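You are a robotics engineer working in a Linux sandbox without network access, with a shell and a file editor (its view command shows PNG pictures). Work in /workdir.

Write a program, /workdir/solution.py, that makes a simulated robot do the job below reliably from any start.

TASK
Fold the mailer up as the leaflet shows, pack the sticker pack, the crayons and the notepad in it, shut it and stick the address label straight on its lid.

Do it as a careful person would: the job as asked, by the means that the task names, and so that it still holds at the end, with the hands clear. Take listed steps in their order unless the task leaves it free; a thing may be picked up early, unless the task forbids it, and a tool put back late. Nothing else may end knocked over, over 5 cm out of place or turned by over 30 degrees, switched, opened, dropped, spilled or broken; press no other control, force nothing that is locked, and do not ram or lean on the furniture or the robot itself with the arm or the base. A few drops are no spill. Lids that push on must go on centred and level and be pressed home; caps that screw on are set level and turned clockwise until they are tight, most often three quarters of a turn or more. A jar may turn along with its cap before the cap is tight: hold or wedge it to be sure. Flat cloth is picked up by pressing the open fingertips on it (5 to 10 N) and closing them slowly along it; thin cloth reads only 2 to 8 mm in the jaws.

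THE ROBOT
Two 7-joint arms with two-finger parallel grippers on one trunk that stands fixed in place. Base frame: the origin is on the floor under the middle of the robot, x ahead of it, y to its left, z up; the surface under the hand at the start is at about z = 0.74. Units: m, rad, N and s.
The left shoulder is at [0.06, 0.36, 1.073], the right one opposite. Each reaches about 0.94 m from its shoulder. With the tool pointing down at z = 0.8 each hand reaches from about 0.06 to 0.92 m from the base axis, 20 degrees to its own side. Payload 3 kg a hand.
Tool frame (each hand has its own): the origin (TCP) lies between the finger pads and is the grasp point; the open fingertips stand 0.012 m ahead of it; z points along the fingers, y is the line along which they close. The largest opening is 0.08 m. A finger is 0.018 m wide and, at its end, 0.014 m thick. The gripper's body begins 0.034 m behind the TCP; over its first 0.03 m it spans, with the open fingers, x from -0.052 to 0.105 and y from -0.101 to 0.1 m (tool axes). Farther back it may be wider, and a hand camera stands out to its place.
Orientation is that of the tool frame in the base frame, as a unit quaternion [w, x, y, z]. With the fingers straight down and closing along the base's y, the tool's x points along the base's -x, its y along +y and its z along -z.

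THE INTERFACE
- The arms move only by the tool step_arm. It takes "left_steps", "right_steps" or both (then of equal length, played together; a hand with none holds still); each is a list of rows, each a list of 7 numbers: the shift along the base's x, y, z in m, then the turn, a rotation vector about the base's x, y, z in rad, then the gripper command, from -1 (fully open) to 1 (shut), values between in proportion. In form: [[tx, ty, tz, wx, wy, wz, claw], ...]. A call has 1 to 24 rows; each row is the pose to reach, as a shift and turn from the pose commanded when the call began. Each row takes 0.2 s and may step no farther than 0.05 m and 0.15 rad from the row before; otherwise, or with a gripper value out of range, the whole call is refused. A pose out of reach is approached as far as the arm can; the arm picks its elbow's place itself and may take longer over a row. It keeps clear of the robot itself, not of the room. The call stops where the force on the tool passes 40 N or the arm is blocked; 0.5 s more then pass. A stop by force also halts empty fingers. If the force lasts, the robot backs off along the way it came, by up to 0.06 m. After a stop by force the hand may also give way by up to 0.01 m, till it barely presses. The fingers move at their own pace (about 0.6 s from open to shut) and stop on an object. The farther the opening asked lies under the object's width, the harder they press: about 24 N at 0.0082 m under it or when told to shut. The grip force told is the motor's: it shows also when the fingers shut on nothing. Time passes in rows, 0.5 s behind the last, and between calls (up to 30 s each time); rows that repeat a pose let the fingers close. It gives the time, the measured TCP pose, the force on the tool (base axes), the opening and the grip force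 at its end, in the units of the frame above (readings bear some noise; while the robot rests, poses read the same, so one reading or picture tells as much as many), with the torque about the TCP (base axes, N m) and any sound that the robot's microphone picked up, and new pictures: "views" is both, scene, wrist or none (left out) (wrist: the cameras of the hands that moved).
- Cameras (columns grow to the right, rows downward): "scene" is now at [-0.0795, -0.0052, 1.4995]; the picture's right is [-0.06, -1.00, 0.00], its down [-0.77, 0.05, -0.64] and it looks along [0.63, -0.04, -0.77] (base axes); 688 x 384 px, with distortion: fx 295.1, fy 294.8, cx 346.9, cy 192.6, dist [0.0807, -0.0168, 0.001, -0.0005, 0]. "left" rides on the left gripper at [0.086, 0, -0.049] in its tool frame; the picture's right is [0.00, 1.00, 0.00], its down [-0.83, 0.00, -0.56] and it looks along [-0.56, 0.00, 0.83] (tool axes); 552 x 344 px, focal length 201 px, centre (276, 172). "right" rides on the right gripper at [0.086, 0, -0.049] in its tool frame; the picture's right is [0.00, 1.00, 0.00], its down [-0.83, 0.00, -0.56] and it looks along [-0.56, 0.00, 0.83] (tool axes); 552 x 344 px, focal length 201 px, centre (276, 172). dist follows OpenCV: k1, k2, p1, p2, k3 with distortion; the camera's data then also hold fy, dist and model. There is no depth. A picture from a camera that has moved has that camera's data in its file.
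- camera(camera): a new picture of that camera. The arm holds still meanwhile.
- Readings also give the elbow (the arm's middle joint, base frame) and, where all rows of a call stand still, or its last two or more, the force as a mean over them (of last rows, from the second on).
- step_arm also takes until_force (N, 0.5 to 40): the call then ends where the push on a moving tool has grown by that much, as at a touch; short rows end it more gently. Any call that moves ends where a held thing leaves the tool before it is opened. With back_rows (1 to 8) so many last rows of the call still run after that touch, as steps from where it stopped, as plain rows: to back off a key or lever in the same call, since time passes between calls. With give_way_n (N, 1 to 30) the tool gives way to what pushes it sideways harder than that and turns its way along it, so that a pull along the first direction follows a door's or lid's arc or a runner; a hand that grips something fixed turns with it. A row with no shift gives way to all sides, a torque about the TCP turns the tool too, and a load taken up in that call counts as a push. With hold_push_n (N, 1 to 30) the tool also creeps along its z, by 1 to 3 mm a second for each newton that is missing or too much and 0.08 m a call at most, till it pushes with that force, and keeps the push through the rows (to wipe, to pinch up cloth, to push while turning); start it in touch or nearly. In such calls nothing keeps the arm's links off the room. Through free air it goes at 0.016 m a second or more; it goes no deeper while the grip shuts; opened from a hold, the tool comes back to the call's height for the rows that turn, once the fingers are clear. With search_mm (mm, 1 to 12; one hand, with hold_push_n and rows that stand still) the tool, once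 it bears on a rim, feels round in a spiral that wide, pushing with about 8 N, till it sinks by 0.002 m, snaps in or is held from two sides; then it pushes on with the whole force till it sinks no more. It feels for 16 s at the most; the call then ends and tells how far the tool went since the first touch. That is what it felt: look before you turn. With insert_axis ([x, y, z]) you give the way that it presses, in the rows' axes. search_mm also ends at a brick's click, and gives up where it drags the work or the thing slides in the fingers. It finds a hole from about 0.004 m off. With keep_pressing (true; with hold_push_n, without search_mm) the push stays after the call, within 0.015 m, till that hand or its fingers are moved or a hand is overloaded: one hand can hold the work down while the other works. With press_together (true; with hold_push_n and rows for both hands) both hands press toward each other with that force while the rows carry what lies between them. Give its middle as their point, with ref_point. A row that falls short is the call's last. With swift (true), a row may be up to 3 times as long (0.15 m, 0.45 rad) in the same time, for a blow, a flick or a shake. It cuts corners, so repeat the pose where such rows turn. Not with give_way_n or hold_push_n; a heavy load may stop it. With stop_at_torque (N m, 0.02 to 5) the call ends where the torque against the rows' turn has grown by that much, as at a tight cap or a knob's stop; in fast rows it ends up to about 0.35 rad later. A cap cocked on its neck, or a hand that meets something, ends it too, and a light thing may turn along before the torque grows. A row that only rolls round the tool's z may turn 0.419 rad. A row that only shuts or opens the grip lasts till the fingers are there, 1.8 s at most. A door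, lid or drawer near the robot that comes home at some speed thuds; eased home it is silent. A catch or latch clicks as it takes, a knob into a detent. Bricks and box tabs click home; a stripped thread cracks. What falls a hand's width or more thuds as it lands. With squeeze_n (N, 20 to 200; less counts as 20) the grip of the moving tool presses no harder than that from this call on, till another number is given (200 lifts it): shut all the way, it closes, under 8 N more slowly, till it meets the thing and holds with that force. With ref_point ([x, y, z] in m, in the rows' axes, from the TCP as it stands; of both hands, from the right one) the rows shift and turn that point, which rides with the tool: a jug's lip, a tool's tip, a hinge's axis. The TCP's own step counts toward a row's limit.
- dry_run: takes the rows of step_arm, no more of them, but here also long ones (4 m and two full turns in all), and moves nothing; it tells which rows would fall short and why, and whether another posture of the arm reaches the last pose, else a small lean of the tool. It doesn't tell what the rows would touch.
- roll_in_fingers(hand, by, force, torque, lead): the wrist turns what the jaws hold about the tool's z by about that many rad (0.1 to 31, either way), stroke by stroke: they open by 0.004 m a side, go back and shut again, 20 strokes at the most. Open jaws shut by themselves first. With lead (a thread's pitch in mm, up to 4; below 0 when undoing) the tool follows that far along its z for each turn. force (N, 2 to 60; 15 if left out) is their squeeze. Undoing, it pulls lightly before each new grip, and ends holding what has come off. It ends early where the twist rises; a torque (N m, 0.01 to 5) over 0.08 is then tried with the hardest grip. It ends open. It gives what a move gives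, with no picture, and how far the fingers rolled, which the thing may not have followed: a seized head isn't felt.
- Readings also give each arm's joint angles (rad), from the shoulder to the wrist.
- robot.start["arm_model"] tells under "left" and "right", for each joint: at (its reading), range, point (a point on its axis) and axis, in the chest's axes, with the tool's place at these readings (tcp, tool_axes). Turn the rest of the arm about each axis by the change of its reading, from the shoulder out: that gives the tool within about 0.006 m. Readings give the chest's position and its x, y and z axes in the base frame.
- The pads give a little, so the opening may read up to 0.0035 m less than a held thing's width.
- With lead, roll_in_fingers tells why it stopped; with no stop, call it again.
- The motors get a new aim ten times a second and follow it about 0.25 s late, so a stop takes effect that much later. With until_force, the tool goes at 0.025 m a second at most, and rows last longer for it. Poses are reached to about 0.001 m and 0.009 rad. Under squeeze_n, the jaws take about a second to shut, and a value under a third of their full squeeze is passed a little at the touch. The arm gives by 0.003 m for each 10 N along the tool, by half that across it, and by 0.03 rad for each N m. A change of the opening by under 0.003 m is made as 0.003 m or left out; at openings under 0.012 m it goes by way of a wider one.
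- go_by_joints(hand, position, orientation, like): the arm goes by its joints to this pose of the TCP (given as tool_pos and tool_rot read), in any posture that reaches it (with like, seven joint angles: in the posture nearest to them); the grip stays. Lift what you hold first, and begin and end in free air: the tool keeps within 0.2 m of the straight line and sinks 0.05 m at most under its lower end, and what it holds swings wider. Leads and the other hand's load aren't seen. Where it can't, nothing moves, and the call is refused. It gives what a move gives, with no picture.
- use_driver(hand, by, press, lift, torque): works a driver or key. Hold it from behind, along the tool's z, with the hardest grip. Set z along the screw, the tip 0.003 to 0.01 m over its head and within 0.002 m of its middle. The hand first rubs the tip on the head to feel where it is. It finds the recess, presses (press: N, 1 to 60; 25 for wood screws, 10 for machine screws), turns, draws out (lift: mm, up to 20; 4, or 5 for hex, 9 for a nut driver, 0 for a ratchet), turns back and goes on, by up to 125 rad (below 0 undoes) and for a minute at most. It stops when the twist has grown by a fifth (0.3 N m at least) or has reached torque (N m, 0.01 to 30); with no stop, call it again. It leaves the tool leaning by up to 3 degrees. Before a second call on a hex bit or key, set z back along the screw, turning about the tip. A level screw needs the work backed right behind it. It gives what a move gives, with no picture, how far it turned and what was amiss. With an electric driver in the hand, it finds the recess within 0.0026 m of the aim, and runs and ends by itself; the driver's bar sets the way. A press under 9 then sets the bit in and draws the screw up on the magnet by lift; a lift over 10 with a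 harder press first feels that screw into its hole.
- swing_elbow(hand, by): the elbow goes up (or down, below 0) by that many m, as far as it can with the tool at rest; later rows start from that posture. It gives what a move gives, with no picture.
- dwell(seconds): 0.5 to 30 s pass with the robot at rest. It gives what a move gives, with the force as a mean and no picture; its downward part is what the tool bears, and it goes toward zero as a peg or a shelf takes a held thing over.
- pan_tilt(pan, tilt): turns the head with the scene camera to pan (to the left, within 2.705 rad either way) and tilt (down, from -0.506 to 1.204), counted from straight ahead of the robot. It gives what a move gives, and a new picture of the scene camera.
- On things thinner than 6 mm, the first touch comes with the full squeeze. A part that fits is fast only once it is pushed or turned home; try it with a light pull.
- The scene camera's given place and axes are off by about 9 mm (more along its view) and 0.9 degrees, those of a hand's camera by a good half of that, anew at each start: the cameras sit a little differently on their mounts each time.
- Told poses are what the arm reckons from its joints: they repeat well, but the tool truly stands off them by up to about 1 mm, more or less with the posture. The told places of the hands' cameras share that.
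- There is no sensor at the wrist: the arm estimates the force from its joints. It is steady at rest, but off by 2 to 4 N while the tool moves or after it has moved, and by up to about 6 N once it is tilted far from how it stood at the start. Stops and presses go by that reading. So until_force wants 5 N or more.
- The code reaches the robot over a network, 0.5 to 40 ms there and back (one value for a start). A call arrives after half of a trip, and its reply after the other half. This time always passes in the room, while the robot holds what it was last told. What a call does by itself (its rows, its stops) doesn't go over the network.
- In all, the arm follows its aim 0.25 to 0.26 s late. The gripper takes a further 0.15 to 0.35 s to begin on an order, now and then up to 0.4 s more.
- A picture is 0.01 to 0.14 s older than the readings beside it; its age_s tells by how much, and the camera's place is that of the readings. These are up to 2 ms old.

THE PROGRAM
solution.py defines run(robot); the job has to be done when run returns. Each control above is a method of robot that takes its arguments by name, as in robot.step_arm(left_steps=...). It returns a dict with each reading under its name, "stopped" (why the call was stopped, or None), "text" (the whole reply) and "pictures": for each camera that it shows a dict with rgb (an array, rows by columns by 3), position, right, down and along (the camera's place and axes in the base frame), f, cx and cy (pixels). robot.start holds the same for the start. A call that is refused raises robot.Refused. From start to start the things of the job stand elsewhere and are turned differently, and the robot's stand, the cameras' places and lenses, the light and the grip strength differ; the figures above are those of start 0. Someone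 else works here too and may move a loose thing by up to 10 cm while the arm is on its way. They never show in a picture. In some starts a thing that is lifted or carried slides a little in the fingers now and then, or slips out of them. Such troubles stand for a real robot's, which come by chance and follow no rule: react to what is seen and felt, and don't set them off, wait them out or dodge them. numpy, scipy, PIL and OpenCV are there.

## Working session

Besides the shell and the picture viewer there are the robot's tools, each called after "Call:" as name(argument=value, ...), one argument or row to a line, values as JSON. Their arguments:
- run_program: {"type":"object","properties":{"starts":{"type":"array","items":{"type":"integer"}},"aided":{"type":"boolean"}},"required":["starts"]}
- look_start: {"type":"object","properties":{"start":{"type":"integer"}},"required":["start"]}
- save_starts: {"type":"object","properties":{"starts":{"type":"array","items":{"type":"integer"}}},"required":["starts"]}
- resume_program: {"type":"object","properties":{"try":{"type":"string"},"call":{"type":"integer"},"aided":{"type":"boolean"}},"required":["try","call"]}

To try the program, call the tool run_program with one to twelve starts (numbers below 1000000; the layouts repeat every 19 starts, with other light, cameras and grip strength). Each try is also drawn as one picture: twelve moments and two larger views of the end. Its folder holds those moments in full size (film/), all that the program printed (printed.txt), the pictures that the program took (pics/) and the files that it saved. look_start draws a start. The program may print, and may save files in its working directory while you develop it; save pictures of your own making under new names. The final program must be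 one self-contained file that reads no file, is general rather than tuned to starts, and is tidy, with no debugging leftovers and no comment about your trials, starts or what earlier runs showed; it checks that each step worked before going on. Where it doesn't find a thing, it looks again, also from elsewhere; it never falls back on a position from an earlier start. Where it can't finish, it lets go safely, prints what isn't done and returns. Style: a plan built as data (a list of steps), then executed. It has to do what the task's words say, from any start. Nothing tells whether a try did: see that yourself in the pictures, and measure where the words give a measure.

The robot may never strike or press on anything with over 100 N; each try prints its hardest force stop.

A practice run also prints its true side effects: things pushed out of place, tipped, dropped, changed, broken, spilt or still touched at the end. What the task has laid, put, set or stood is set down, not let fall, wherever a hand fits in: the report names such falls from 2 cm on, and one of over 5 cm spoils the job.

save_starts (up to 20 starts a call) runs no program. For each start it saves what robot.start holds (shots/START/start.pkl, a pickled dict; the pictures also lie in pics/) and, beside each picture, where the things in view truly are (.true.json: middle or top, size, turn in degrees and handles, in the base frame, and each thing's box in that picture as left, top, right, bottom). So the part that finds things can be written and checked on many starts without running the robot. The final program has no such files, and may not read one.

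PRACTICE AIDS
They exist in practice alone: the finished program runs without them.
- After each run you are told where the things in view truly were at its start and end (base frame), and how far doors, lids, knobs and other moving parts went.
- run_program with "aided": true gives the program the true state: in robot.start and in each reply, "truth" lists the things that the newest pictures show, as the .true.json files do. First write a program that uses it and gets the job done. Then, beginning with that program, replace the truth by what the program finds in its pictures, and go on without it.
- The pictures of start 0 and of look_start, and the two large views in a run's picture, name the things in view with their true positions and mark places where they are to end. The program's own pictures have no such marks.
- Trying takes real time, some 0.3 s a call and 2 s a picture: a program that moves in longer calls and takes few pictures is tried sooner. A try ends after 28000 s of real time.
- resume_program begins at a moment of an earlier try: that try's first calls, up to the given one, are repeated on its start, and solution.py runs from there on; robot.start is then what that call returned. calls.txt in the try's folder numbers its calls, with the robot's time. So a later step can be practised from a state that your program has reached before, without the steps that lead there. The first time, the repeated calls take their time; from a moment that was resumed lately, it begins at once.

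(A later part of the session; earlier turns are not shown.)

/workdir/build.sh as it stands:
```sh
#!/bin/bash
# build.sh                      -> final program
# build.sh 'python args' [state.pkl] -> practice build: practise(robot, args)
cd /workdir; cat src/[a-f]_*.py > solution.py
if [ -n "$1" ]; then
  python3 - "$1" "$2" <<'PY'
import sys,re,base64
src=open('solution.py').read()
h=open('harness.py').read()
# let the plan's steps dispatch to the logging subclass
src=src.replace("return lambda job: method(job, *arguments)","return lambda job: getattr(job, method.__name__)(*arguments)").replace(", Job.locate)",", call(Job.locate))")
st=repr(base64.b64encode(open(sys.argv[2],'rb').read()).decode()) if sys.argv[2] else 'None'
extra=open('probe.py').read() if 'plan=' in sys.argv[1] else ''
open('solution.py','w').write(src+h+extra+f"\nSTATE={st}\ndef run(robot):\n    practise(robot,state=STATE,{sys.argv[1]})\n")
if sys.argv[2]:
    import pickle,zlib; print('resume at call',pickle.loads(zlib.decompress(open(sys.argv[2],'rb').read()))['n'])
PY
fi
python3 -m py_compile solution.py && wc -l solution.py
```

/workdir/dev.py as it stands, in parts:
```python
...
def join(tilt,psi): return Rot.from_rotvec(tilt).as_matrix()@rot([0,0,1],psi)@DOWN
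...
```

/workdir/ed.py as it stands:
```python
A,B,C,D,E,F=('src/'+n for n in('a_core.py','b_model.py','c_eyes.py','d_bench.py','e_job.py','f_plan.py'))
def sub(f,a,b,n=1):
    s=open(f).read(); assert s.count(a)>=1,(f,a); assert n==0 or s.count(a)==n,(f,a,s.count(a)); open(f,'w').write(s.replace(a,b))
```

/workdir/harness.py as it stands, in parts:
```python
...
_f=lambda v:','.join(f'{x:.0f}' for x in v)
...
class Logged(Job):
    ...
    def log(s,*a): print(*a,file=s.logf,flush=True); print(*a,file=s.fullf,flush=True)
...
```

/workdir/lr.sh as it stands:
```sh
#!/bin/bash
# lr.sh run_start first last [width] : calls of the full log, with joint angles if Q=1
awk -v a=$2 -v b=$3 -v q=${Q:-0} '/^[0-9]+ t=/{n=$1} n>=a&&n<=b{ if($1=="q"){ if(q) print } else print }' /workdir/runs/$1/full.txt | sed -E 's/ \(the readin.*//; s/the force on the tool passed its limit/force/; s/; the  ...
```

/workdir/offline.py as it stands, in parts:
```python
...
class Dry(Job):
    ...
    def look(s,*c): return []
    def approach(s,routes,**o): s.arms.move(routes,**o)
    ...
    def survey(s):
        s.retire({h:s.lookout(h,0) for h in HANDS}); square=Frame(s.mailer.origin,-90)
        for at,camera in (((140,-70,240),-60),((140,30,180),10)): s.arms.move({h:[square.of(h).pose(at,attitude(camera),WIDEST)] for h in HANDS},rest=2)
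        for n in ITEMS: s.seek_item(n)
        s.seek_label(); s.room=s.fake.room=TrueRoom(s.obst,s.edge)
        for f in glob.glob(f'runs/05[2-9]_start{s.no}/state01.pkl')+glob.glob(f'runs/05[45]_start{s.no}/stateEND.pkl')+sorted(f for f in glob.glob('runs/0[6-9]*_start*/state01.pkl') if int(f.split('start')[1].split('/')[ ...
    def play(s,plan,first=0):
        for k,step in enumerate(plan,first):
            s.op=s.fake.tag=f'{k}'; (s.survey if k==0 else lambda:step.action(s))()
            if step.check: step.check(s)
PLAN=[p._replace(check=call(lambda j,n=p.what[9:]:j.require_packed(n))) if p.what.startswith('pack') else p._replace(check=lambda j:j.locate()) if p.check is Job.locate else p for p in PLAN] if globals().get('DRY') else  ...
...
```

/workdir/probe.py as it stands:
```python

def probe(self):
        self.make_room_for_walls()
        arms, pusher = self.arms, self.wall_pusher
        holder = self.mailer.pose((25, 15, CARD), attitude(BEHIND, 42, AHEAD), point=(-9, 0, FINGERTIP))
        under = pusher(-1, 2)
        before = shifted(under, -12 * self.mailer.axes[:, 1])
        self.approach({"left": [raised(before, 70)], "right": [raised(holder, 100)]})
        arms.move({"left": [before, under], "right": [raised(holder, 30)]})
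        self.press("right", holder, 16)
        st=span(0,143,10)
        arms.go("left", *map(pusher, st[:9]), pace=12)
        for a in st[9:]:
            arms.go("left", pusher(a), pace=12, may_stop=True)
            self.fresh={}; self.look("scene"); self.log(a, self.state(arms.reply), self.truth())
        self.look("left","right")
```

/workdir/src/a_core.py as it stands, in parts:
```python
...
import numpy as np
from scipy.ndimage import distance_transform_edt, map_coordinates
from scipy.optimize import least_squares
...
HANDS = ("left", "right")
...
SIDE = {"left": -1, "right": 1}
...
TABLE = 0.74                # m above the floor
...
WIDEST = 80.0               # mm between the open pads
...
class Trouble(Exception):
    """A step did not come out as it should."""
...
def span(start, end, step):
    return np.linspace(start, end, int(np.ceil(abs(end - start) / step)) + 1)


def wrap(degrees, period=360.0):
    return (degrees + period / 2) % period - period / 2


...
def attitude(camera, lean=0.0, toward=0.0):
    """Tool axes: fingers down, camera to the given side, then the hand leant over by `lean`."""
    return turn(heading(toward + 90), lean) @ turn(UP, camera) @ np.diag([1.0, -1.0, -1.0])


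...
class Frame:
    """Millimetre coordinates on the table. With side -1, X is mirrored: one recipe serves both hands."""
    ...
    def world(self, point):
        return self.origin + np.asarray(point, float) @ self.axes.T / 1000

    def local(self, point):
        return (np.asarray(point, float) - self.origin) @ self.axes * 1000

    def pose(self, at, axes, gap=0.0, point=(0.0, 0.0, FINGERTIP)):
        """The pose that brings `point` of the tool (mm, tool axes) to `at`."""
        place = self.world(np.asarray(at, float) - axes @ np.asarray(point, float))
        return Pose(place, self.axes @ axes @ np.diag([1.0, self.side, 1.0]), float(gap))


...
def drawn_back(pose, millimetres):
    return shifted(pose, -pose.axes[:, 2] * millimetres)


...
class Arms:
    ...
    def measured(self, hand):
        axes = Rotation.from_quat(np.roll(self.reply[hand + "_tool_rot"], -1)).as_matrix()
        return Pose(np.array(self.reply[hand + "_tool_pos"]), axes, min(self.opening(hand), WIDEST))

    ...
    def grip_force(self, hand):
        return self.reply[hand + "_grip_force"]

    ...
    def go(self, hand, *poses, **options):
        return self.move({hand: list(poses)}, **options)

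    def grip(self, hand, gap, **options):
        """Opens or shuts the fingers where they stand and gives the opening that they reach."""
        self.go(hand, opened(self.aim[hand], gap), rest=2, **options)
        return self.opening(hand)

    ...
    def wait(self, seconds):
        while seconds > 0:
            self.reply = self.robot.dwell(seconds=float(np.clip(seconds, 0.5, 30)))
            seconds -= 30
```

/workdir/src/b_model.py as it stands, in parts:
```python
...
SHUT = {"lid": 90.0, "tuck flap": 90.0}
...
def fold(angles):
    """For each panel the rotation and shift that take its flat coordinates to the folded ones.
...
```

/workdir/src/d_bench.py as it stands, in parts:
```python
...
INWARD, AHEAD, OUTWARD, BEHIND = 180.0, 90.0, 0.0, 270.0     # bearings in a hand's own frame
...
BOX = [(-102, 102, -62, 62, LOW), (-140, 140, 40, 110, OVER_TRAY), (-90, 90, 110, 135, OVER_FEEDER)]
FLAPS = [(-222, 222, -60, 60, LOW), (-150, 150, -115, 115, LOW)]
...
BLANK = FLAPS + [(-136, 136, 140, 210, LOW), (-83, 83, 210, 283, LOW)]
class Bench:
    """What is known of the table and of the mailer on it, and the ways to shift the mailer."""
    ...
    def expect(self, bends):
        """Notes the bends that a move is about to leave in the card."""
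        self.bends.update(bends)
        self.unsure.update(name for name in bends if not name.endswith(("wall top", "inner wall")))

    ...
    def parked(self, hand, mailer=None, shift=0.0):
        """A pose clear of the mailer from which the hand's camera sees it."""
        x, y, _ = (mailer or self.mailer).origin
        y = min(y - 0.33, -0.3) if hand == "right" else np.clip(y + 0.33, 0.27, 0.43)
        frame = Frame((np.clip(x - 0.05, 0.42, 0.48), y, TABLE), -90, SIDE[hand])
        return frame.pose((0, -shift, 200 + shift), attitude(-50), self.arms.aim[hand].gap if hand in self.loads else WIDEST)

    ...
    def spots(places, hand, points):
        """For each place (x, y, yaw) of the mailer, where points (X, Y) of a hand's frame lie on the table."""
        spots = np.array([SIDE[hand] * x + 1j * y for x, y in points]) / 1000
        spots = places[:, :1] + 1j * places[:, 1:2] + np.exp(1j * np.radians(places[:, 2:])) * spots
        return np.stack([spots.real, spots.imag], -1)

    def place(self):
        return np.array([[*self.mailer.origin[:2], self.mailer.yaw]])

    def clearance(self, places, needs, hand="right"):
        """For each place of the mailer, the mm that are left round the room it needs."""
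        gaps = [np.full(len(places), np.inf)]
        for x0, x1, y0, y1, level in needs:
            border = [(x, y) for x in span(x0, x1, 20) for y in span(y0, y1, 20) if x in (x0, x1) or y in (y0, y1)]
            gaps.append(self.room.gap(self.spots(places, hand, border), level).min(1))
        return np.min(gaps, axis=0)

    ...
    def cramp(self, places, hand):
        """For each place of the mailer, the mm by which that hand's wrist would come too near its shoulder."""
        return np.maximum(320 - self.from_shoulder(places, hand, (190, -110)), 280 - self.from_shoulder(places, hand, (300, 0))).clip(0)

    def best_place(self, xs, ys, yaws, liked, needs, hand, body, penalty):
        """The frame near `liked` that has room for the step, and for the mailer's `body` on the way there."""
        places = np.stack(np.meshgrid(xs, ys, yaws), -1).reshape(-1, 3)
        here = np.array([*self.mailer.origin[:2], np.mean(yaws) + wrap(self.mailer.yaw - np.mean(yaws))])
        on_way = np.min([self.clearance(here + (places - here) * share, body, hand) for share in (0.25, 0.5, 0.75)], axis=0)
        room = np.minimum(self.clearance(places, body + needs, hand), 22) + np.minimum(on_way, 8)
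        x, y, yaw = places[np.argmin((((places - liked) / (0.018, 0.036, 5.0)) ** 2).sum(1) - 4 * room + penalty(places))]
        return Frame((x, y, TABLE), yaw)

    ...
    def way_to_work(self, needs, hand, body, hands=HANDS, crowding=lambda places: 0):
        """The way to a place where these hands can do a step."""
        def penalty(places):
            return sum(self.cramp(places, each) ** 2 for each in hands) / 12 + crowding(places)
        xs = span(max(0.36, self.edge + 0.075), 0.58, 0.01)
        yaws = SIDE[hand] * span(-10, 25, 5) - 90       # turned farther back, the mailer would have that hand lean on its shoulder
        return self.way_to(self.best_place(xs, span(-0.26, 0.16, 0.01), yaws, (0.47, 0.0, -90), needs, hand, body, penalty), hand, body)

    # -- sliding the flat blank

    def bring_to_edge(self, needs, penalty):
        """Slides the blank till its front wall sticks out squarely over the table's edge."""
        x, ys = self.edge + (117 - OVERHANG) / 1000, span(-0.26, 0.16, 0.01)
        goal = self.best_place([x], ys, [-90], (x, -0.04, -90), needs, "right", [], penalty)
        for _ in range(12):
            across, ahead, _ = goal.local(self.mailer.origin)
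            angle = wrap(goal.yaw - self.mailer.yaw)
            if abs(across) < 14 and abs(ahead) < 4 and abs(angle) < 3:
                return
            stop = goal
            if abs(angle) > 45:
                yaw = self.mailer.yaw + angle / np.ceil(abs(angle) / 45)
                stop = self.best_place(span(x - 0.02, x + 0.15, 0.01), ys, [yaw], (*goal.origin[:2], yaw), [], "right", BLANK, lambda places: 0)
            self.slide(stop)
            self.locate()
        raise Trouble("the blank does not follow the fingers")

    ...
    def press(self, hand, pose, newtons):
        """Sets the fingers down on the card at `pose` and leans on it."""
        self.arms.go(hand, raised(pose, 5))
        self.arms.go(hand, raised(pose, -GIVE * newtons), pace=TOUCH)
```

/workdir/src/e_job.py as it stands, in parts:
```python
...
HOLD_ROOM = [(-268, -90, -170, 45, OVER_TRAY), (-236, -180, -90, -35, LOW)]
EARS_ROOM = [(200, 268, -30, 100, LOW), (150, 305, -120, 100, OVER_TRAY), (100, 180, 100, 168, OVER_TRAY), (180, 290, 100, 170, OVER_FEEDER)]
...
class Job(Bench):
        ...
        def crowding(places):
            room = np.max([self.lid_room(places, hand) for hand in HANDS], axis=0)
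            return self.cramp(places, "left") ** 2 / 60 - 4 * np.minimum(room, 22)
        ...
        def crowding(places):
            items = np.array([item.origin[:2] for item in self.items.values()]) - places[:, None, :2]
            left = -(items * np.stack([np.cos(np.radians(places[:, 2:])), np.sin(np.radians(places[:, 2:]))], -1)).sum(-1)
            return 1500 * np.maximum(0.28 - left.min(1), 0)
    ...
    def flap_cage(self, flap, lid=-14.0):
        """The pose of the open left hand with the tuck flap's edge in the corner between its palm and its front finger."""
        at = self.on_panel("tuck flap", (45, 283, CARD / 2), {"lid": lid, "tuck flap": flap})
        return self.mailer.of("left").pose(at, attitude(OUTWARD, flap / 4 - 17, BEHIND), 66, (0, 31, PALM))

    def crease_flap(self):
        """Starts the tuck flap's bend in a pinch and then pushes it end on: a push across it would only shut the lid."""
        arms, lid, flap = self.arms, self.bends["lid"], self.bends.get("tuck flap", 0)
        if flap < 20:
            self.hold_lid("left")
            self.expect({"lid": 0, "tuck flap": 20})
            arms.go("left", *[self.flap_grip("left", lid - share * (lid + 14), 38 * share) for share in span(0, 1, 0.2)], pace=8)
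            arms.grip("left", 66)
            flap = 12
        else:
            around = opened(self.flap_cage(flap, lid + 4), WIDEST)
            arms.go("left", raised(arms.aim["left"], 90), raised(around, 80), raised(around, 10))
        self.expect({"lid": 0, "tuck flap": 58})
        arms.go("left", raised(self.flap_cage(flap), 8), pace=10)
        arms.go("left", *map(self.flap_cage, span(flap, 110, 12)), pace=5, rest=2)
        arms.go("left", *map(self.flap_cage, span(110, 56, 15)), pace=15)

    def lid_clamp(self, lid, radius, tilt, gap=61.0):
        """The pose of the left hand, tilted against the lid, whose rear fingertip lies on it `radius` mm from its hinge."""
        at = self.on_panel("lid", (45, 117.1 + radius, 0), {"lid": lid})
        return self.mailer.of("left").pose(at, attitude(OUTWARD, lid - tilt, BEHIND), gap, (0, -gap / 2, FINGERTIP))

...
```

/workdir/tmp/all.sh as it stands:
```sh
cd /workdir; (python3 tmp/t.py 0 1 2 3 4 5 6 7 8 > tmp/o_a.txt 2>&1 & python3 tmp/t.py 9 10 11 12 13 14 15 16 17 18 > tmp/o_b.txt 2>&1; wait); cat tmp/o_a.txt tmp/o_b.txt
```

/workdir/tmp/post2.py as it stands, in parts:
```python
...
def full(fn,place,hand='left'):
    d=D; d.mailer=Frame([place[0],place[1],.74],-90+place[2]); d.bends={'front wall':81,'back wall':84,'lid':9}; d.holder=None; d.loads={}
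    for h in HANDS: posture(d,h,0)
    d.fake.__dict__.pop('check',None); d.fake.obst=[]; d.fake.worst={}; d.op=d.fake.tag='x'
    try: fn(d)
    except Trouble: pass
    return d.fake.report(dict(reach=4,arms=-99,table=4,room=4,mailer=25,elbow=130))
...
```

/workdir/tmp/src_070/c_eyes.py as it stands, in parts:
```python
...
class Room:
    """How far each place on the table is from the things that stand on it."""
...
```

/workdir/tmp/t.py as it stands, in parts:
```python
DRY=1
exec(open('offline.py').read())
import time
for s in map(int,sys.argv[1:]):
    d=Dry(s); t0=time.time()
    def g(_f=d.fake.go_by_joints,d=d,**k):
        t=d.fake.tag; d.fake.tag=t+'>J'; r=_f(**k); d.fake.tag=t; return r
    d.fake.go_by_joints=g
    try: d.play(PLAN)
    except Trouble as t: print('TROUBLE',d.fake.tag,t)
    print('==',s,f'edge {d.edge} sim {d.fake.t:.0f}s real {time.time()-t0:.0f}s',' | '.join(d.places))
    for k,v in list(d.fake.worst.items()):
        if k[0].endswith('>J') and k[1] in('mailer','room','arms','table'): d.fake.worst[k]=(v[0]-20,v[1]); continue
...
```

```bash
cd /workdir && cat > tmp/e72.py <<'EOF'
exec(open('ed.py').read())
s=open(D).read()
a=s.index("    def best_place("); b=s.index("    # -- sliding the flat blank")
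s=s[:a]+'''    def drawback(self, places, liked, needs, hand="right"):
        """For each place of the mailer, how much speaks against it: its distance from the `liked` one and any lack of room."""
        return (((places - liked) / (0.018, 0.036, 5.0)) ** 2).sum(1) - 4 * np.minimum(self.clearance(places, needs, hand), 22)

    def way_to_work(self, needs, hand, body, hands=HANDS, crowding=lambda places: 0):
        """The frames through which the mailer gets to a place with room for a step, its `body` grazing nothing on the way."""
        grid = np.stack(np.meshgrid(span(max(0.36, self.edge + 0.075), 0.58, 0.01), span(-0.26, 0.16, 0.01), span(-115, -65, 5)), -1)
        places, shape = grid.reshape(-1, 3), grid.shape[:3]
        toll = np.maximum(12 - self.clearance(places, body, hand), 0) ** 2 / 20 + self.cramp(places, self.holder) ** 2 / 200
        strides = np.linalg.norm(np.mgrid[-1:2, -1:2, -1:2], axis=0) / 10
        cost = np.full(shape, np.inf)
        cost.flat[np.linalg.norm(wrap(places - self.place()) / (0.01, 0.01, 5), axis=1).argmin()] = 0
        for _ in range(sum(shape)):
            cost = np.minimum(cost, grey_erosion(cost, structure=-strides, mode="nearest") + toll.reshape(shape))
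        drawback = cost.ravel() + self.drawback(places, (0.47, 0.0, -90), body + needs, hand) + crowding(places)
        drawback += sum(self.cramp(places, each) ** 2 for each in hands) / 12
        drawback[SIDE[hand] * (places[:, 2] + 90) < -11] = np.inf       # that hand would have to lean on its shoulder
        cell, way, cost = np.array(np.unravel_index(drawback.argmin(), shape)), [], np.pad(cost, 1, constant_values=np.inf)
        while not way or cost[tuple(cell + 1)] > 0:
            x, y, yaw = grid[tuple(cell)]
            way.insert(0, Frame((x, y, TABLE), yaw))
            cell = cell - 1 + np.unravel_index((cost[tuple(slice(k, k + 3) for k in cell)] + np.where(strides, strides, np.inf)).argmin(), (3, 3, 3))
        return way

    def best_place(self, xs, ys, yaw, liked, needs, body=(), crowding=lambda places: 0):
        """The frame near `liked` that has room for a step, and for the blank's `body` on the straight way there."""
        places = np.stack(np.meshgrid(xs, ys, yaw), -1).reshape(-1, 3)
        here = np.array([*self.mailer.origin[:2], yaw + wrap(self.mailer.yaw - yaw)])
        on_way = np.min([self.clearance(here + (places - here) * share, body) for share in (0.25, 0.5, 0.75)], axis=0)
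        x, y, _ = places[np.argmin(self.drawback(places, (*liked, yaw), [*body, *needs]) - 4 * np.minimum(on_way, 8) + crowding(places))]
        return Frame((x, y, TABLE), yaw)

'''+s[b:]
open(D,'w').write(s)
sub(D,'''    def bring_to_edge(self, needs, penalty):''','''    def bring_to_edge(self, needs, crowding):''')
sub(D,'''self.best_place([x], ys, [-90], (x, -0.04, -90), needs, "right", [], penalty)''','''self.best_place([x], ys, -90, (x, -0.04), needs, crowding=crowding)''')
sub(D,'''self.best_place(span(x - 0.02, x + 0.15, 0.01), ys, [yaw], (*goal.origin[:2], yaw), [], "right", BLANK, lambda places: 0)''','''self.best_place(span(x - 0.02, x + 0.15, 0.01), ys, yaw, goal.origin[:2], [], BLANK)''')
sub(A,"import distance_transform_edt, map_coordinates","import distance_transform_edt, grey_erosion, map_coordinates")
EOF
python3 tmp/e72.py; cat > tmp/way.py <<'EOF'
DRY=1
exec(open('offline.py').read())
import time
def way_to(self,needs,hand,body,*a,_f=Bench.way_to_work):
    t=time.time(); w=_f(self,needs,hand,body,*a); t=time.time()-t
    P=np.array([self.place()[0]]+[[*f.origin[:2],f.yaw] for f in w])
    fine=np.concatenate([np.linspace(a,b,4) for a,b in zip(P,P[1:])]); st=np.linspace(P[0],P[-1],30)
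    c=lambda p:self.clearance(p,body,hand)
    need=self.clearance(P[-1:],needs,hand)[0]
    if min(c(fine).min(),c(st).min(),need)<8: print(f'  {self.op}: ends {c(P[:1])[0]:.0f},{c(P[-1:])[0]:.0f} needs {need:.0f} straight {c(st).min():.0f} way {c(fine).min():.0f} n={len(w)} ({t:.2f}s)',' '.join(f'{x*100:.0f},{y*100:.0f},{a+90:.0f}' for x,y,a in P[::3]))
    return w
Bench.way_to_work=way_to
for s in map(int,sys.argv[1:]):
    d=Dry(s); d.fake.extra=None; d.play(PLAN[:13]); print(s,' | '.join(d.places))
EOF
(python3 tmp/way.py 0 1 2 3 4 5 6 7 8 > tmp/o_a.txt 2>&1 & python3 tmp/way.py 9 10 11 12 13 14 15 16 17 18 > tmp/o_b.txt 2>&1; wait); cat tmp/o_a.txt tmp/o_b.txt
```

```text
0 0.38,-0.07,0 | 0.45,-0.01,0 | 0.45,-0.03,10 | 0.45,-0.01,0 | 0.47,0.00,0 | 0.47,-0.10,-5 | 0.47,-0.01,0
1 0.53,-0.03,0 | 0.52,-0.01,0 | 0.52,-0.01,0 | 0.52,-0.01,0 | 0.52,-0.01,0 | 0.52,-0.01,0
  6: ends 40,8 needs 12 straight -8 way 8 n=6 (0.19s) 47,-2,-20 45,0,-5 45,-1,10
2 0.38,-0.03,0 | 0.42,0.03,-10 | 0.47,-0.02,-20 | 0.45,-0.01,10 | 0.46,0.00,-5 | 0.47,0.00,0
3 0.43,-0.03,77 | 0.43,-0.03,38 | 0.43,-0.03,0 | 0.45,0.00,-5 | 0.46,0.00,0 | 0.46,0.00,0 | 0.46,0.00,0 | 0.46,0.00,0
4 0.38,-0.07,-25 | 0.38,-0.07,0 | 0.47,0.00,0 | 0.46,0.00,5 | 0.47,0.00,0 | 0.47,0.00,0 | 0.47,-0.06,0
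  5: ends 20,-8 needs -39 straight -8 way -8 n=6 (0.26s) 39,-7,20 41,-10,25 44,-13,10
  6: ends -8,4 needs 8 straight -8 way -8 n=1 (0.17s) 44,-13,10
5 0.33,-0.11,0 | 0.39,-0.07,20 | 0.44,-0.13,10 | 0.45,-0.12,10 | 0.48,-0.05,-10 | 0.47,-0.14,0 | 0.47,-0.05,0
6 0.43,-0.09,0 | 0.47,-0.01,0 | 0.47,-0.01,0 | 0.47,-0.01,0 | 0.47,-0.01,0 | 0.47,-0.03,0
  4: ends 46,20 needs 24 straight 5 way 16 n=9 (0.32s) 43,-14,0 42,-11,5 42,-8,15 42,-5,15
  5: ends 20,16 needs 12 straight -12 way 8 n=16 (0.24s) 42,-5,15 43,-8,20 46,-9,5 49,-10,-5 52,-11,-10 54,-14,-20
7 0.43,-0.14,0 | 0.42,-0.05,15 | 0.53,-0.15,-20 | 0.44,-0.09,10 | 0.47,-0.01,0 | 0.46,-0.08,-5 | 0.47,-0.01,0
8 0.43,-0.07,0 | 0.46,-0.07,5 | 0.50,-0.11,-5 | 0.47,-0.07,10 | 0.47,-0.01,0 | 0.47,-0.04,0
9 0.38,-0.05,0 | 0.47,0.00,0 | 0.47,-0.05,0 | 0.46,-0.04,0 | 0.47,-0.01,0 | 0.47,-0.01,0
10 0.43,-0.09,0 | 0.48,-0.09,0 | 0.47,-0.13,5 | 0.47,-0.09,10 | 0.47,-0.01,0 | 0.47,-0.07,0
11 0.43,-0.05,0 | 0.47,0.00,0 | 0.46,0.00,0 | 0.47,0.00,0 | 0.47,0.00,0 | 0.47,-0.04,-5
12 0.43,-0.08,0 | 0.44,-0.08,10 | 0.48,-0.12,0 | 0.44,-0.08,10 | 0.47,-0.01,0 | 0.47,-0.04,0
13 0.48,-0.05,0 | 0.47,-0.02,0 | 0.47,-0.09,5 | 0.47,-0.02,0 | 0.47,-0.01,0 | 0.47,-0.06,-5
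  4: ends 33,4 needs 4 straight 4 way 4 n=13 (0.20s) 38,-13,0 39,-10,0 41,-7,10 44,-4,25 43,-1,25
  5: ends 4,8 needs 8 straight -20 way 4 n=10 (0.20s) 43,0,25 41,-3,20 43,-4,5 46,-5,-5
  6: ends 8,8 needs 8 straight 4 way 8 n=5 (0.39s) 47,-6,-5 44,-4,0
14 0.38,-0.13,0 | 0.43,0.00,25 | 0.47,-0.06,-5 | 0.42,-0.04,10 | 0.47,0.00,0 | 0.47,-0.02,0
15 0.33,-0.10,0 | 0.43,-0.07,15 | 0.45,-0.13,10 | 0.45,-0.11,10 | 0.47,-0.01,0 | 0.47,-0.07,0 | 0.45,-0.05,10
  4: ends 32,20 needs 20 straight -25 way 5 n=19 (0.29s) 38,-11,0 40,-11,0 43,-11,0 46,-11,0 49,-11,-5 52,-10,-10 54,-7,-10
16 0.38,-0.11,0 | 0.55,-0.06,-10 | 0.50,-0.08,-10 | 0.55,0.06,-25 | 0.47,0.00,0 | 0.47,-0.08,5
17 0.38,-0.07,0 | 0.47,-0.03,5 | 0.44,-0.02,10 | 0.46,0.00,5 | 0.47,0.00,0 | 0.47,-0.04,0
18 0.48,-0.04,0 | 0.47,-0.03,0 | 0.47,-0.09,5 | 0.47,-0.05,5 | 0.47,-0.01,0 | 0.47,-0.04,0
```

```bash
cd /workdir && cat > tmp/way5.py <<'EOF'
DRY=1
exec(open('offline.py').read())
d=Dry(5); d.survey()
P=np.linspace([.39,-.07,-70],[.55,-.13,-105],9)
for n in FLAPS+BOX+HOLD_ROOM+EARS_ROOM: print(n,d.clearance(P,[n],'left').round())
S=3; g=d.room.gaps
im=np.full((*g[0].shape,3),230,np.uint8)
for k,c in enumerate(((150,200,150),(200,120,120),(90,90,90))): im[g[k]<0]=c
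im=cv2.resize(im,None,fx=S,fy=S,interpolation=cv2.INTER_NEAREST)
for p,col in ((P[:1],(0,0,255)),(P[4:5],(0,150,0)),(P[-1:],(255,0,0))):
    for x0,x1,y0,y1,l in FLAPS+HOLD_ROOM:
        q=d.spots(p,'left',[(x0,y0),(x1,y0),(x1,y1),(x0,y1)])[0]; q=((q-Room.CORNER)/Room.CELL*S)[:,::-1]
        cv2.polylines(im,[np.int32(q)],True,col,1)
cv2.imwrite('tmp/a.png',im[::-1,::-1][200:,100:-100])
EOF
python3 tmp/way5.py; grep '^  #' runs/070_start43/log.txt | cut -c1-60 | sed -n 4,14p
```

```text
(-222, 222, -60, 60, 0) [ 39.  20.  -5. -23. -28. -24. -28. -25.  12.]
(-150, 150, -115, 115, 0) [20.  5. -8.  8. 24. 35. 40. 40. 37.]
(-102, 102, -62, 62, 0) [87. 76. 62. 61. 72. 80. 88. 91. 92.]
(-140, 140, 40, 110, 1) [120. 120. 120. 120. 120. 107.  91.  80.  69.]
(-90, 90, 110, 135, 2) [120. 120. 120. 120. 112.  97.  80.  64.  48.]
(-268, -90, -170, 45, 1) [60. 52. 40. 32. 24. 16.  8.  5.  4.]
(-236, -180, -90, -35, 0) [91. 82. 73. 65. 60. 53. 52. 46. 46.]
(200, 268, -30, 100, 0) [-16. -40. -61. -69. -67. -56. -56. -31.   5.]
(150, 305, -120, 100, 1) [120. 120. 120. 120. 120. 120. 120. 120.  92.]
(100, 180, 100, 168, 1) [120. 120. 120. 120. 120. 115.  86.  52.  23.]
(180, 290, 100, 170, 2) [120. 120. 120. 120. 120. 120.  97.  61.  21.]
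  #87 t=105 at 0.332,-0.110,1 [0.98] BW:19 L:2 || M[0,-0,2 y
  #113 t=161 at 0.336,-0.108,-1 [0.98] FW:80 BW:19 L:2 B:0 |
  #143 t=226 at 0.329,-0.110,-2 [0.94] BW:84 L:11 || M[-1,1,
  #156 t=240 at 0.389,-0.069,20 [0.98] BW:80 L:10 || M[0,1,2
  #177 t=278 at 0.389,-0.069,20 [0.98] RBE:85 RFE:78 BW:75 L
  #184 t=288 at 0.389,-0.068,20 [0.9] BW:74 L:11 || M[0,1,1 
  #197 t=301 at 0.441,-0.150,11 [0.95] BW:75 L:10 || M[2,0,2
  #216 t=336 at 0.441,-0.151,10 [0.95] LBE:81 LFE:78 BW:75 L
  #221 t=339 at 0.450,-0.120,10 [0.9] BW:76 L:9 || M[1,-0,1 
  #257 t=401 at 0.451,-0.120,11 [0.93] LOW:92 BW:85 L:14 || 
  #264 t=409 at 0.450,-0.121,11 [0.95] BW:87 L:11 || M[0,0,1
```

View /workdir/tmp/a.png

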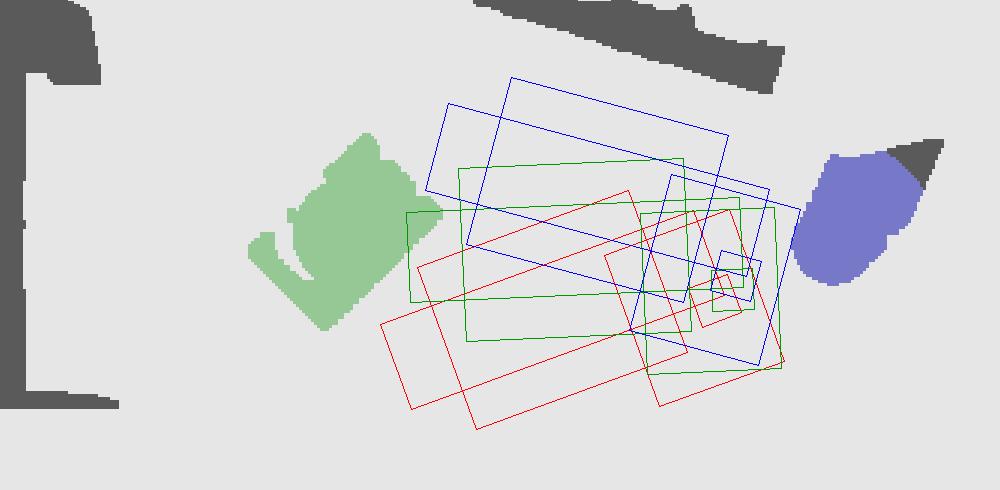

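```bash
cd /workdir && bash tmp/all.sh | cut -c1-200
```

```text
== 0 edge 0.29 sim 675s real 20s 0.38,-0.07,0 | 0.45,-0.01,0 | 0.45,-0.03,10 | 0.45,-0.01,0 | 0.47,0.00,0 | 0.47,-0.10,-5 | 0.47,-0.01,0

== 1 edge 0.44 sim 657s real 13s 0.53,-0.03,0 | 0.52,-0.01,0 | 0.52,-0.01,0 | 0.52,-0.01,0 | 0.52,-0.01,0 | 0.52,-0.01,0

== 2 edge 0.29 sim 666s real 15s 0.38,-0.03,0 | 0.42,0.03,-10 | 0.47,-0.02,-20 | 0.45,-0.01,10 | 0.46,0.00,-5 | 0.47,0.00,0
   1>slide: room 0 (r cam/feeder)
   3: room 2 (r slab/feeder)
   5>fold_back_ear: arms -4 (cap/cap)
   6>raise_side: room 1 (l slab/tray)
== 3 edge 0.34 sim 706s real 15s 0.43,-0.03,77 | 0.43,-0.03,38 | 0.43,-0.03,0 | 0.45,0.00,-5 | 0.46,0.00,0 | 0.46,0.00,0 | 0.46,0.00,0 | 0.46,0.00,0

== 4 edge 0.29 sim 678s real 16s 0.38,-0.07,-25 | 0.38,-0.07,0 | 0.47,0.00,0 | 0.46,0.00,5 | 0.47,0.00,0 | 0.47,0.00,0 | 0.47,-0.06,0

== 5 edge 0.24 sim 692s real 15s 0.33,-0.11,0 | 0.39,-0.07,20 | 0.44,-0.13,10 | 0.45,-0.12,10 | 0.48,-0.05,-10 | 0.47,-0.14,0 | 0.47,-0.05,0
   4>fold_front_ear: arms -6 (cap/bar)
   5>locate>J: mailer -9 (l finger/m tuck flap)
   5>fold_back_ear: room 0 (l cam/tray)
   6>raise_side: room 1 (l slab/tray)
== 6 edge 0.34 sim 667s real 15s 0.43,-0.09,0 | 0.47,-0.01,0 | 0.47,-0.01,0 | 0.47,-0.01,0 | 0.47,-0.01,0 | 0.47,-0.03,0

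== 7 edge 0.34 sim 713s real 17s 0.43,-0.14,0 | 0.42,-0.05,15 | 0.53,-0.15,-20 | 0.44,-0.09,10 | 0.47,-0.01,0 | 0.46,-0.08,-5 | 0.47,-0.01,0
   3: room 4 (l slab/tray)
   4>fold_back_ear: room 2 (r cam/feeder)
   5>fold_back_ear: room -0 (l cam/tray)
== 8 edge 0.34 sim 678s real 16s 0.43,-0.07,0 | 0.46,-0.07,5 | 0.50,-0.11,-5 | 0.47,-0.07,10 | 0.47,-0.01,0 | 0.47,-0.04,0
   5>fold_back_ear: room 4 (l cam/tray)
== 9 edge 0.29 sim 663s real 15s 0.38,-0.05,0 | 0.47,0.00,0 | 0.47,-0.05,0 | 0.46,-0.04,0 | 0.47,-0.01,0 | 0.47,-0.01,0
   5>fold_back_ear: room 3 (l cam/tray)
== 10 edge 0.34 sim 660s real 16s 0.43,-0.09,0 | 0.48,-0.09,0 | 0.47,-0.13,5 | 0.47,-0.09,10 | 0.47,-0.01,0 | 0.47,-0.07,0
   5>fold_back_ear: room 2 (l cam/tray)
== 11 edge 0.34 sim 658s real 17s 0.43,-0.05,0 | 0.47,0.00,0 | 0.46,0.00,0 | 0.47,0.00,0 | 0.47,0.00,0 | 0.47,-0.04,-5

== 12 edge 0.34 sim 671s real 21s 0.43,-0.08,0 | 0.44,-0.08,10 | 0.48,-0.12,0 | 0.44,-0.08,10 | 0.47,-0.01,0 | 0.47,-0.04,0
   5>fold_back_ear: room 2 (l cam/tray)
== 13 edge 0.39 sim 668s real 24s 0.48,-0.05,0 | 0.47,-0.02,0 | 0.47,-0.09,5 | 0.47,-0.02,0 | 0.47,-0.01,0 | 0.47,-0.06,-5

== 14 edge 0.29 sim 672s real 19s 0.38,-0.13,0 | 0.43,0.00,25 | 0.47,-0.06,-5 | 0.42,-0.04,10 | 0.47,0.00,0 | 0.47,-0.02,0
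   3: room 3 (l j7/leaflet)
   5>locate>J: mailer -6 (l slab/m tuck flap)
   5>fold_back_ear: room -1 (l cam/tray)
== 15 edge 0.24 sim 705s real 15s 0.33,-0.10,0 | 0.43,-0.07,15 | 0.45,-0.13,10 | 0.45,-0.11,10 | 0.47,-0.01,0 | 0.47,-0.07,0 | 0.45,-0.05,10
   5>fold_back_ear: room 3 (l cam/tray)
   6>raise_side: room 1 (l slab/tray)
== 16 edge 0.29 sim 668s real 19s 0.38,-0.11,0 | 0.55,-0.06,-10 | 0.50,-0.08,-10 | 0.55,0.06,-25 | 0.47,0.00,0 | 0.47,-0.08,5
   4>fold_back_ear: room 1 (r cam/feeder)
   6>roll_side: arms -7 (bar/cap)
== 17 edge 0.29 sim 672s real 14s 0.38,-0.07,0 | 0.47,-0.03,5 | 0.44,-0.02,10 | 0.46,0.00,5 | 0.47,0.00,0 | 0.47,-0.04,0

== 18 edge 0.39 sim 659s real 14s 0.48,-0.04,0 | 0.47,-0.03,0 | 0.47,-0.09,5 | 0.47,-0.05,5 | 0.47,-0.01,0 | 0.47,-0.04,0
   5>fold_back_ear: room 3 (l cam/tray)
```

```bash
cd /workdir && ./build.sh "first=15,tries=3,watch={'clamp_lid':['scene','left'],'crease_flap':['left']}" runs/070_start52/state15.pkl
```

```text
resume at call 418
1707 solution.py
```

Call:
resume_program(
  try="070_start52",
  call=418,
  aided=true,
)

```text
start 52: the program ran to its end; ended at 749 s after 154 calls; force stops 1, the hardest at 40 N; side effects: none; picture: runs/071_start52/film.png
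truly, at the start (base frame, m): mailer middle [0.426, -0.086, 0.741], turned -104.0 degrees; sticker pack middle [0.486, 0.302, 0.752], turned 119.0 degrees; mailer inside top [0.43, -0.087, 0.743], turned -104.0 degrees; crayons middle [0.417, 0.265, 0.753], turned 120.0 degrees; notepad middle [0.557, 0.341, 0.752], turned 117.0 degrees; address label middle [0.556, -0.342, 0.815], turned -84.0 degrees; order tray middle [0.485, 0.302, 0.745], turned 119.0 degrees; mailer back wall middle [0.512, -0.107, 0.741], turned to -0.0 degrees (shut 90.0, open 0.0); mailer lid middle [0.595, -0.128, 0.741], turned to -0.0 degrees (shut 90.0, open 0.0); mailer right back ear middle [0.481, -0.224, 0.741], turned to 0.0 degrees (shut 90.0, open 0.0); mailer right lid wing middle [0.571, -0.233, 0.741], turned to 0.0 degrees (shut 90.0, open 0.0); mailer right outer wall middle [0.395, -0.21, 0.741], turned to -0.0 degrees (shut 90.0, open 0.0); mailer left back ear middle [0.539, 0.011, 0.741], turned to 0.0 degrees (shut 90.0, open 0.0); mailer left inner wall middle [0.472, 0.1, 0.741], turned to 0.0 degrees (shut 90.0, open 0.0); mailer left lid wing middle [0.622, -0.023, 0.741], turned to 0.0 degrees (shut 90.0, open 0.0); mailer right wall top middle [0.388, -0.241, 0.741], turned to 0.0 degrees (shut 90.0, open 0.0)
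truly, at the end (base frame, m): address label middle [0.467, -0.041, 0.799], turned -90.0 degrees; order tray middle [0.532, 0.315, 0.745], turned 131.0 degrees; label feeder middle [0.598, -0.337, 0.777], turned -84.0 degrees; mailer left wall top middle [0.463, 0.071, 0.8], turned to 89.1 degrees (shut 90.0, open 0.0); mailer right wall top middle [0.467, -0.119, 0.8], turned to 89.2 degrees (shut 90.0, open 0.0); mailer left outer wall middle [0.463, 0.074, 0.771], turned to 89.5 degrees (shut 90.0, open 0.0); mailer right outer wall middle [0.467, -0.123, 0.771], turned to 89.5 degrees (shut 90.0, open 0.0); mailer left inner wall middle [0.463, 0.067, 0.771], turned to 90.2 degrees (shut 90.0, open 0.0); mailer right inner wall middle [0.467, -0.115, 0.771], turned to 90.1 degrees (shut 90.0, open 0.0); mailer lid middle [0.466, -0.024, 0.797], turned to 91.5 degrees (shut 90.0, open 0.0); mailer front wall middle [0.406, -0.025, 0.77], turned to 89.4 degrees (shut 90.0, open 0.0)
truly, parts that move: mailer back wall turns from 90 (shut) to 0 (open) degrees: -0 at the start, -1.7 to 141.6 on the way, 90.8 at the end; mailer lid turns from 90 (shut) to 0 (open) degrees: -0 at the start, -7.5 to 91.5 on the way, 91.5 at the end; mailer right back ear turns from 90 (shut) to 0 (open) degrees: 0 at the start, -11.7 to 158.2 on the way, 89.5 at the end; mailer right lid wing turns from 90 (shut) to 0 (open) degrees: 0 at the start, -13.6 to 168.4 on the way, 88.9 at the end; mailer right outer wall turns from 90 (shut) to 0 (open) degrees: -0 at the start, -0.1 to 90.3 on the way, 89.5 at the end; mailer left back ear turns from 90 (shut) to 0 (open) degrees: 0 at the start, -1.1 to 157.5 on the way, 89.5 at the end; mailer left inner wall turns from 90 (shut) to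 0 (open) degrees: 0 at the start, 0 to 109.7 on the way, 90.2 at the end; mailer left lid wing turns from 90 (shut) to 0 (open) degrees: 0 at the start, 0 to 167.8 on the way, 88.9 at the end
```

```bash
cd /workdir; ./lr.sh 071_start52 430 520 170 | sed -E 's/ \| r [^#]*o[0-9.]+( g[0-9]+)?//' | head -70; sed -n '/== 16/,$p' runs/071_start52/log.txt | cut -c1-200
```

```text
432 t=591 hold_lid:1317 l -40,29,197 F -0,-1,0 o49.7  
      # 433 M[0,1,1 y-0.3 t0] LLW=88 L=10 RLW=89
434 t=593 hold_lid:1318 l -40,29,197 F 0,-1,0 o2.7 g22  
      # 435 M[0,1,1 y-0.3 t0] LLW=88 L=12 RLW=89
436 t=594 hold_lid:1320 l -40,29,197 F -1,-2,4 o2.7 g22  
      # 437 M[0,1,1 y-0.3 t0] LLW=88 L=12 RLW=89
438 t=596 crease_flap:1352 l -39,75,197 F 1,-4,6 o2.7 g22  
      # 439 M[0,2,1 y-0.3 t0] bw~86 LLW=88 L=-6 RLW=89 TF=32
440 t=599 crease_flap:1353 l -39,74,197 F 0,0,1 o65.7  
      # 441 M[0,2,1 y-0.3 t0] bw~89 LLW=88 RLW=89 TF=11
442 t=600 crease_flap:1359 l -43,97,183 F 1,-3,0 o65.8  
      # 443 M[0,2,1 y-0.3 t0] LLW=88 L=-3 RLW=89 TF=11
444 t=601 crease_flap:1359 l -44,107,178 F 2,-3,-0 o65.9  
      # 445 M[0,2,1 y-0.3 t0] LLW=88 L=-8 RLW=89 TF=10
446 t=606 crease_flap:1360 l -45,74,127 F 0,-2,3 o65.7  
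      # 447 M[0,2,1 y-0.3 t0] LLW=88 L=-6 RLW=89 TF=108
448 t=608 crease_flap:1361 l -45,81,161 F 0,-3,-0 o65.8  
      # 449 M[0,2,1 y-0.3 t0] LLW=88 L=-5 RLW=89 TF=54
450 t=610 clamp_lid:1371 l -45,51,167 F 1,-1,0 o73.8  
      # 452 M[0,2,1 y-0.3 t0] LLW=88 RLW=89 TF=51
453 t=611 clamp_lid:1371 l -45,22,175 F 1,-0,1 o79.9  
      # 455 M[0,2,2 y-0.3 t0] LLW=88 L=8 RLW=89 TF=51
456 t=613 clamp_lid:1372 l -45,23,158 F 1,-1,2 o76.1 g3 stopped in row 8 (left hand): the held thing left the tool
      # 458 M[0,1,1 y-0.3 t0] LLW=88 L=4 RLW=89 TF=70
459 t=615 clamp_lid:1372 l -45,23,158 F 1,-1,2 o76.1 g3  
      # 461 M[0,1,1 y-0.3 t0] LLW=88 L=4 RLW=89 TF=70
462 t=617 clamp_lid:1372 l -46,21,143 F -1,-1,3 o76.5 g3  
      # 464 M[-1,-0,1 y0.7 t0] LLW=88 L=4 RLW=89 TF=88
465 t=619 clamp_lid:1373 l -46,29,136 F -1,1,4 o62.1 g5  
      # 467 M[-2,-1,1 y1.7 t0] LLW=88 RLW=89 TF=112
468 t=620 clamp_upright_lid:1388 l -45,27,134 F 2,-2,1 o52.4 g2 stopped in row 5 (left hand): the held thing left the tool
469 t=622 clamp_upright_lid:1388 l -45,28,135 F 2,-3,1 o61.5  
470 t=623 clamp_upright_lid:1388 l -45,28,135 F 1,-3,1 o61.5  
471 t=624 clamp_upright_lid:1388 l -45,28,135 F 2,-4,1 o61.5  
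472 t=626 shut_lid:1404 l -45,-0,119 F -1,-3,8 o61.4  
473 t=629 shut_lid:1404 l -45,-17,89 F -2,-3,6 o61.5  
474 t=630 shut_lid:1405 l -44,-23,76 F -1,-3,8 o61.8 g2  
475 t=631 shut_lid:1406 l -45,-32,72 F -0,-1,4 o79.9  
476 t=634 shut_lid:1407 l -45,-36,52 F -1,-1,6 o79.9  
477 t=636 shut_lid:1408 l -45,-49,119 F -0,-1,-1 o79.8  
478 t=638 locate:809 l -150,-10,231 F 1,-1,0 o79.8  
480 t=640 go_by_joints retire:753 l -381,-42,250 F 1,-2,1 o79.8  
481 t=641 retire:755 l -332,-43,200 F 1,-2,-1 o79.8  
  #484 t=641 at 0.464,-0.024,1 [0.95] TF:91 L:88 BW:89 || M[-0,1,1 y-0.4 t0] bw~91 LLW=89 L=91 RLW=89
== 16 stick the label on the lid (call 484, t=641)
485 t=643 peel_label:1420 l -331,-36,201 F 0,-3,-1 o79.8  
486 t=644 peel_label:1420 l -331,-35,200 F 0,-2,-1 o79.8  
  label err [ 0.8 -1.3  0. ] y0.0
488 t=646 peel_label:1423 l -331,-35,200 F 1,-2,-0 o79.8  
489 t=648 go_by_joints peel_label:1424 l -331,-35,200 F 0,-2,-0 o79.8  
490 t=650 peel_label:1425 l -331,-35,200 F 0,-2,-1 o79.8  
491 t=651 peel_label:1426 l -331,-35,200 F 0,-2,-1 o79.8  
492 t=654 peel_label:1427 l -331,-35,200 F -0,-2,-0 o79.8  
493 t=659 peel_label:1429 l -331,-35,200 F -0,-2,-0 o79.8  
494 t=660 peel_label:1429 l -331,-35,200 F -0,-2,-0 o79.8  
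495 t=663 approach:841 l -331,-35,200 F -0,-2,-0 o79.8  
499 t=664 stick_label:1464 l -331,-35,200 F -0,-2,-0 o79.8  
500 t=666 sight_label:1434 l -292,-19,200 F 0,-2,1 o79.8  
501 t=667 sight_label:1434 l -253,-3,199 F -1,-2,-0 o79.8  
502 t=668 sight_label:1434 l -214,12,200 F -0,-1,0 o79.8  
503 t=669 sight_label:1434 l -176,29,199 F 1,-1,1 o79.8  
504 t=670 sight_label:1434 l -137,44,199 F 0,-2,-0 o79.8  
505 t=671 sight_label:1434 l -98,60,200 F 0,-1,-0 o79.8  
506 t=672 sight_label:1434 l -85,65,200 F -1,-1,0 o79.8  
  sight [ 2.4 -0.6  1.6] true [ 0.1 -0.7  1.3] y0.6 t45
508 t=674 stick_label:1468 l -147,61,194 F 0,-1,0 o70.8  
509 t=675 stick_label:1468 l -137,56,188 F 1,-0,0 o60.8  
510 t=676 stick_label:1468 l -129,51,183 F 0,-1,0 o50.9  
511 t=677 stick_label:1468 l -121,46,178 F 1,-1,1 o42.0  
512 t=678 stick_label:1468 l -112,41,172 F 1,-1,0 o32.0  
== 16 stick the label on the lid (call 484, t=641)
  label err [ 0.8 -1.3  0. ] y0.0
  sight [ 2.4 -0.6  1.6] true [ 0.1 -0.7  1.3] y0.6 t45
== 17 press the label down (call 525, t=703)
  sight [ 1.   2.2 -2.1] true [-0.2  2.4 -0.5] y-1.4 t2
  #572 t=749 at 0.464,-0.024,1 [0.93] TF:90 L:87 BW:89 || M[-0,1,1 y-0.4 t0] addr[17,2,59 y-1 t2] LLW=89 L=92 RLW=89 TF=88
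END call 572 t=749 []
```

```bash
cd /workdir && python3 - <<'EOF'
exec(open('ed.py').read())
sub(E,"attitude(OUTWARD, flap / 4 - 17, BEHIND), 66","attitude(OUTWARD, np.interp(flap, [12, 100, 125], [-14, 8, 25]), BEHIND), 66")
sub(E,"def crease_flap(self):","def crease_flap(self, peak=110):")
sub(E,"span(flap, 110, 12)","span(flap, peak, 12)")
sub(E,"span(110, 56, 15)","span(peak, peak/2, 15)")
EOF
cat > probe.py <<'EOF'

def edge_log(self,tag):
    self.look("left"); T=self.fresh
    try:
        m=T['mailer']; F=Frame([*m['centre'][:2],.74],m['yaw']); L,TF=T['mailer lid']['now'],T['mailer tuck flap']['now']
        p=F.local(T['mailer lid']['pivot']); bw=np.degrees(np.arctan2(p[2]-1.5,p[1]-59))
        ax,sh=fold({'back wall':bw,'lid':L,'tuck flap':TF})['tuck flap']; P=self.arms.measured('left'); g=P.gap
        e,h=[(F.world(ax@np.array([-45,y,1.5])+sh)-P.place)@P.axes*1000 for y in (283,231.7)]
        s=np.sign(e[1]-h[1])
        self.log(f"   {tag} o{g:.1f} g{self.arms.grip_force('left'):.0f} bw{bw:.0f} L{L:.0f} TF{TF:.0f} hinge {s*h[1]+g/2:.0f},{12-h[2]:.0f} edge {s*e[1]+g/2:.0f},{12-e[2]:.0f} th {np.degrees(np.arctan2(abs(e[1]-h[1]),h[2]-e[2])):.0f} M{_f(self.mailer.local(m['centre']))}")
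    except KeyError as k: self.log('   ',tag,'no',k)
PATHS=[(110,[(86,55,80),(83,54,78),(80,53,76),(76,50,76),(72,47,76),(67,45,76),(62,43,76),(60,43,68),(58,43,61)]),
       (110,[(86,55,80),(80,53,80),(76,51,80),(72,49,80),(67,47,80),(62,45,80),(58,44,80),(58,43,70),(58,43,61)]),
       (120,[(86,52,80),(80,51,80),(76,50,80),(72,48,80),(67,46,80),(62,45,80),(58,44,80),(58,43,70),(58,43,61)])]
def probe(self):
        arms = self.arms; peak,path=PATHS[self.attempt]
        holder = self.mailer.pose((78, -59, 60), attitude(BEHIND, 12, BEHIND))
        beside = self.mailer.pose((190, -70, 130), attitude(BEHIND))
        self.approach({"right": [beside]})
        arms.go("right", drawn_back(holder, 35))
        self.press("right", holder, 16)
        self.crease_flap(peak); edge_log(self,'creased')
        for k,st in enumerate(path):
            arms.go("left", self.lid_clamp(8,*st), pace=3 if k else 10, swing=0.05 if k else .13, rest=1); edge_log(self,st)
        if self.attempt<2:
            arms.grip("left", WIDEST); raise Trouble('probe')
        arms.go("right", drawn_back(holder, 35), beside, self.parked("right"))
        clamp=self.lid_clamp
        self.expect(SHUT)
        arms.go("left", *[clamp(angle, 58, 43) for angle in span(8, 56, 8)], pace=8, swing=0.07)
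        arms.go("left", clamp(65, 54, 53), clamp(72, 55, 62), pace=4, swing=0.05)
        arms.go("left", clamp(72, 56, 62, WIDEST), pace=15, rest=2)
        arms.go("left", clamp(82, 56, 72, WIDEST), clamp(94, 56, 84, WIDEST), pace=3, rest=5)
        arms.go("left", drawn_back(arms.aim["left"], 70), pace=15)
        arms.wait(30)
EOF
./build.sh "tries=3,plan=[PLAN[15]._replace(action=probe)]" runs/070_start52/state15.pkl
```

```text
resume at call 418
1742 solution.py
```

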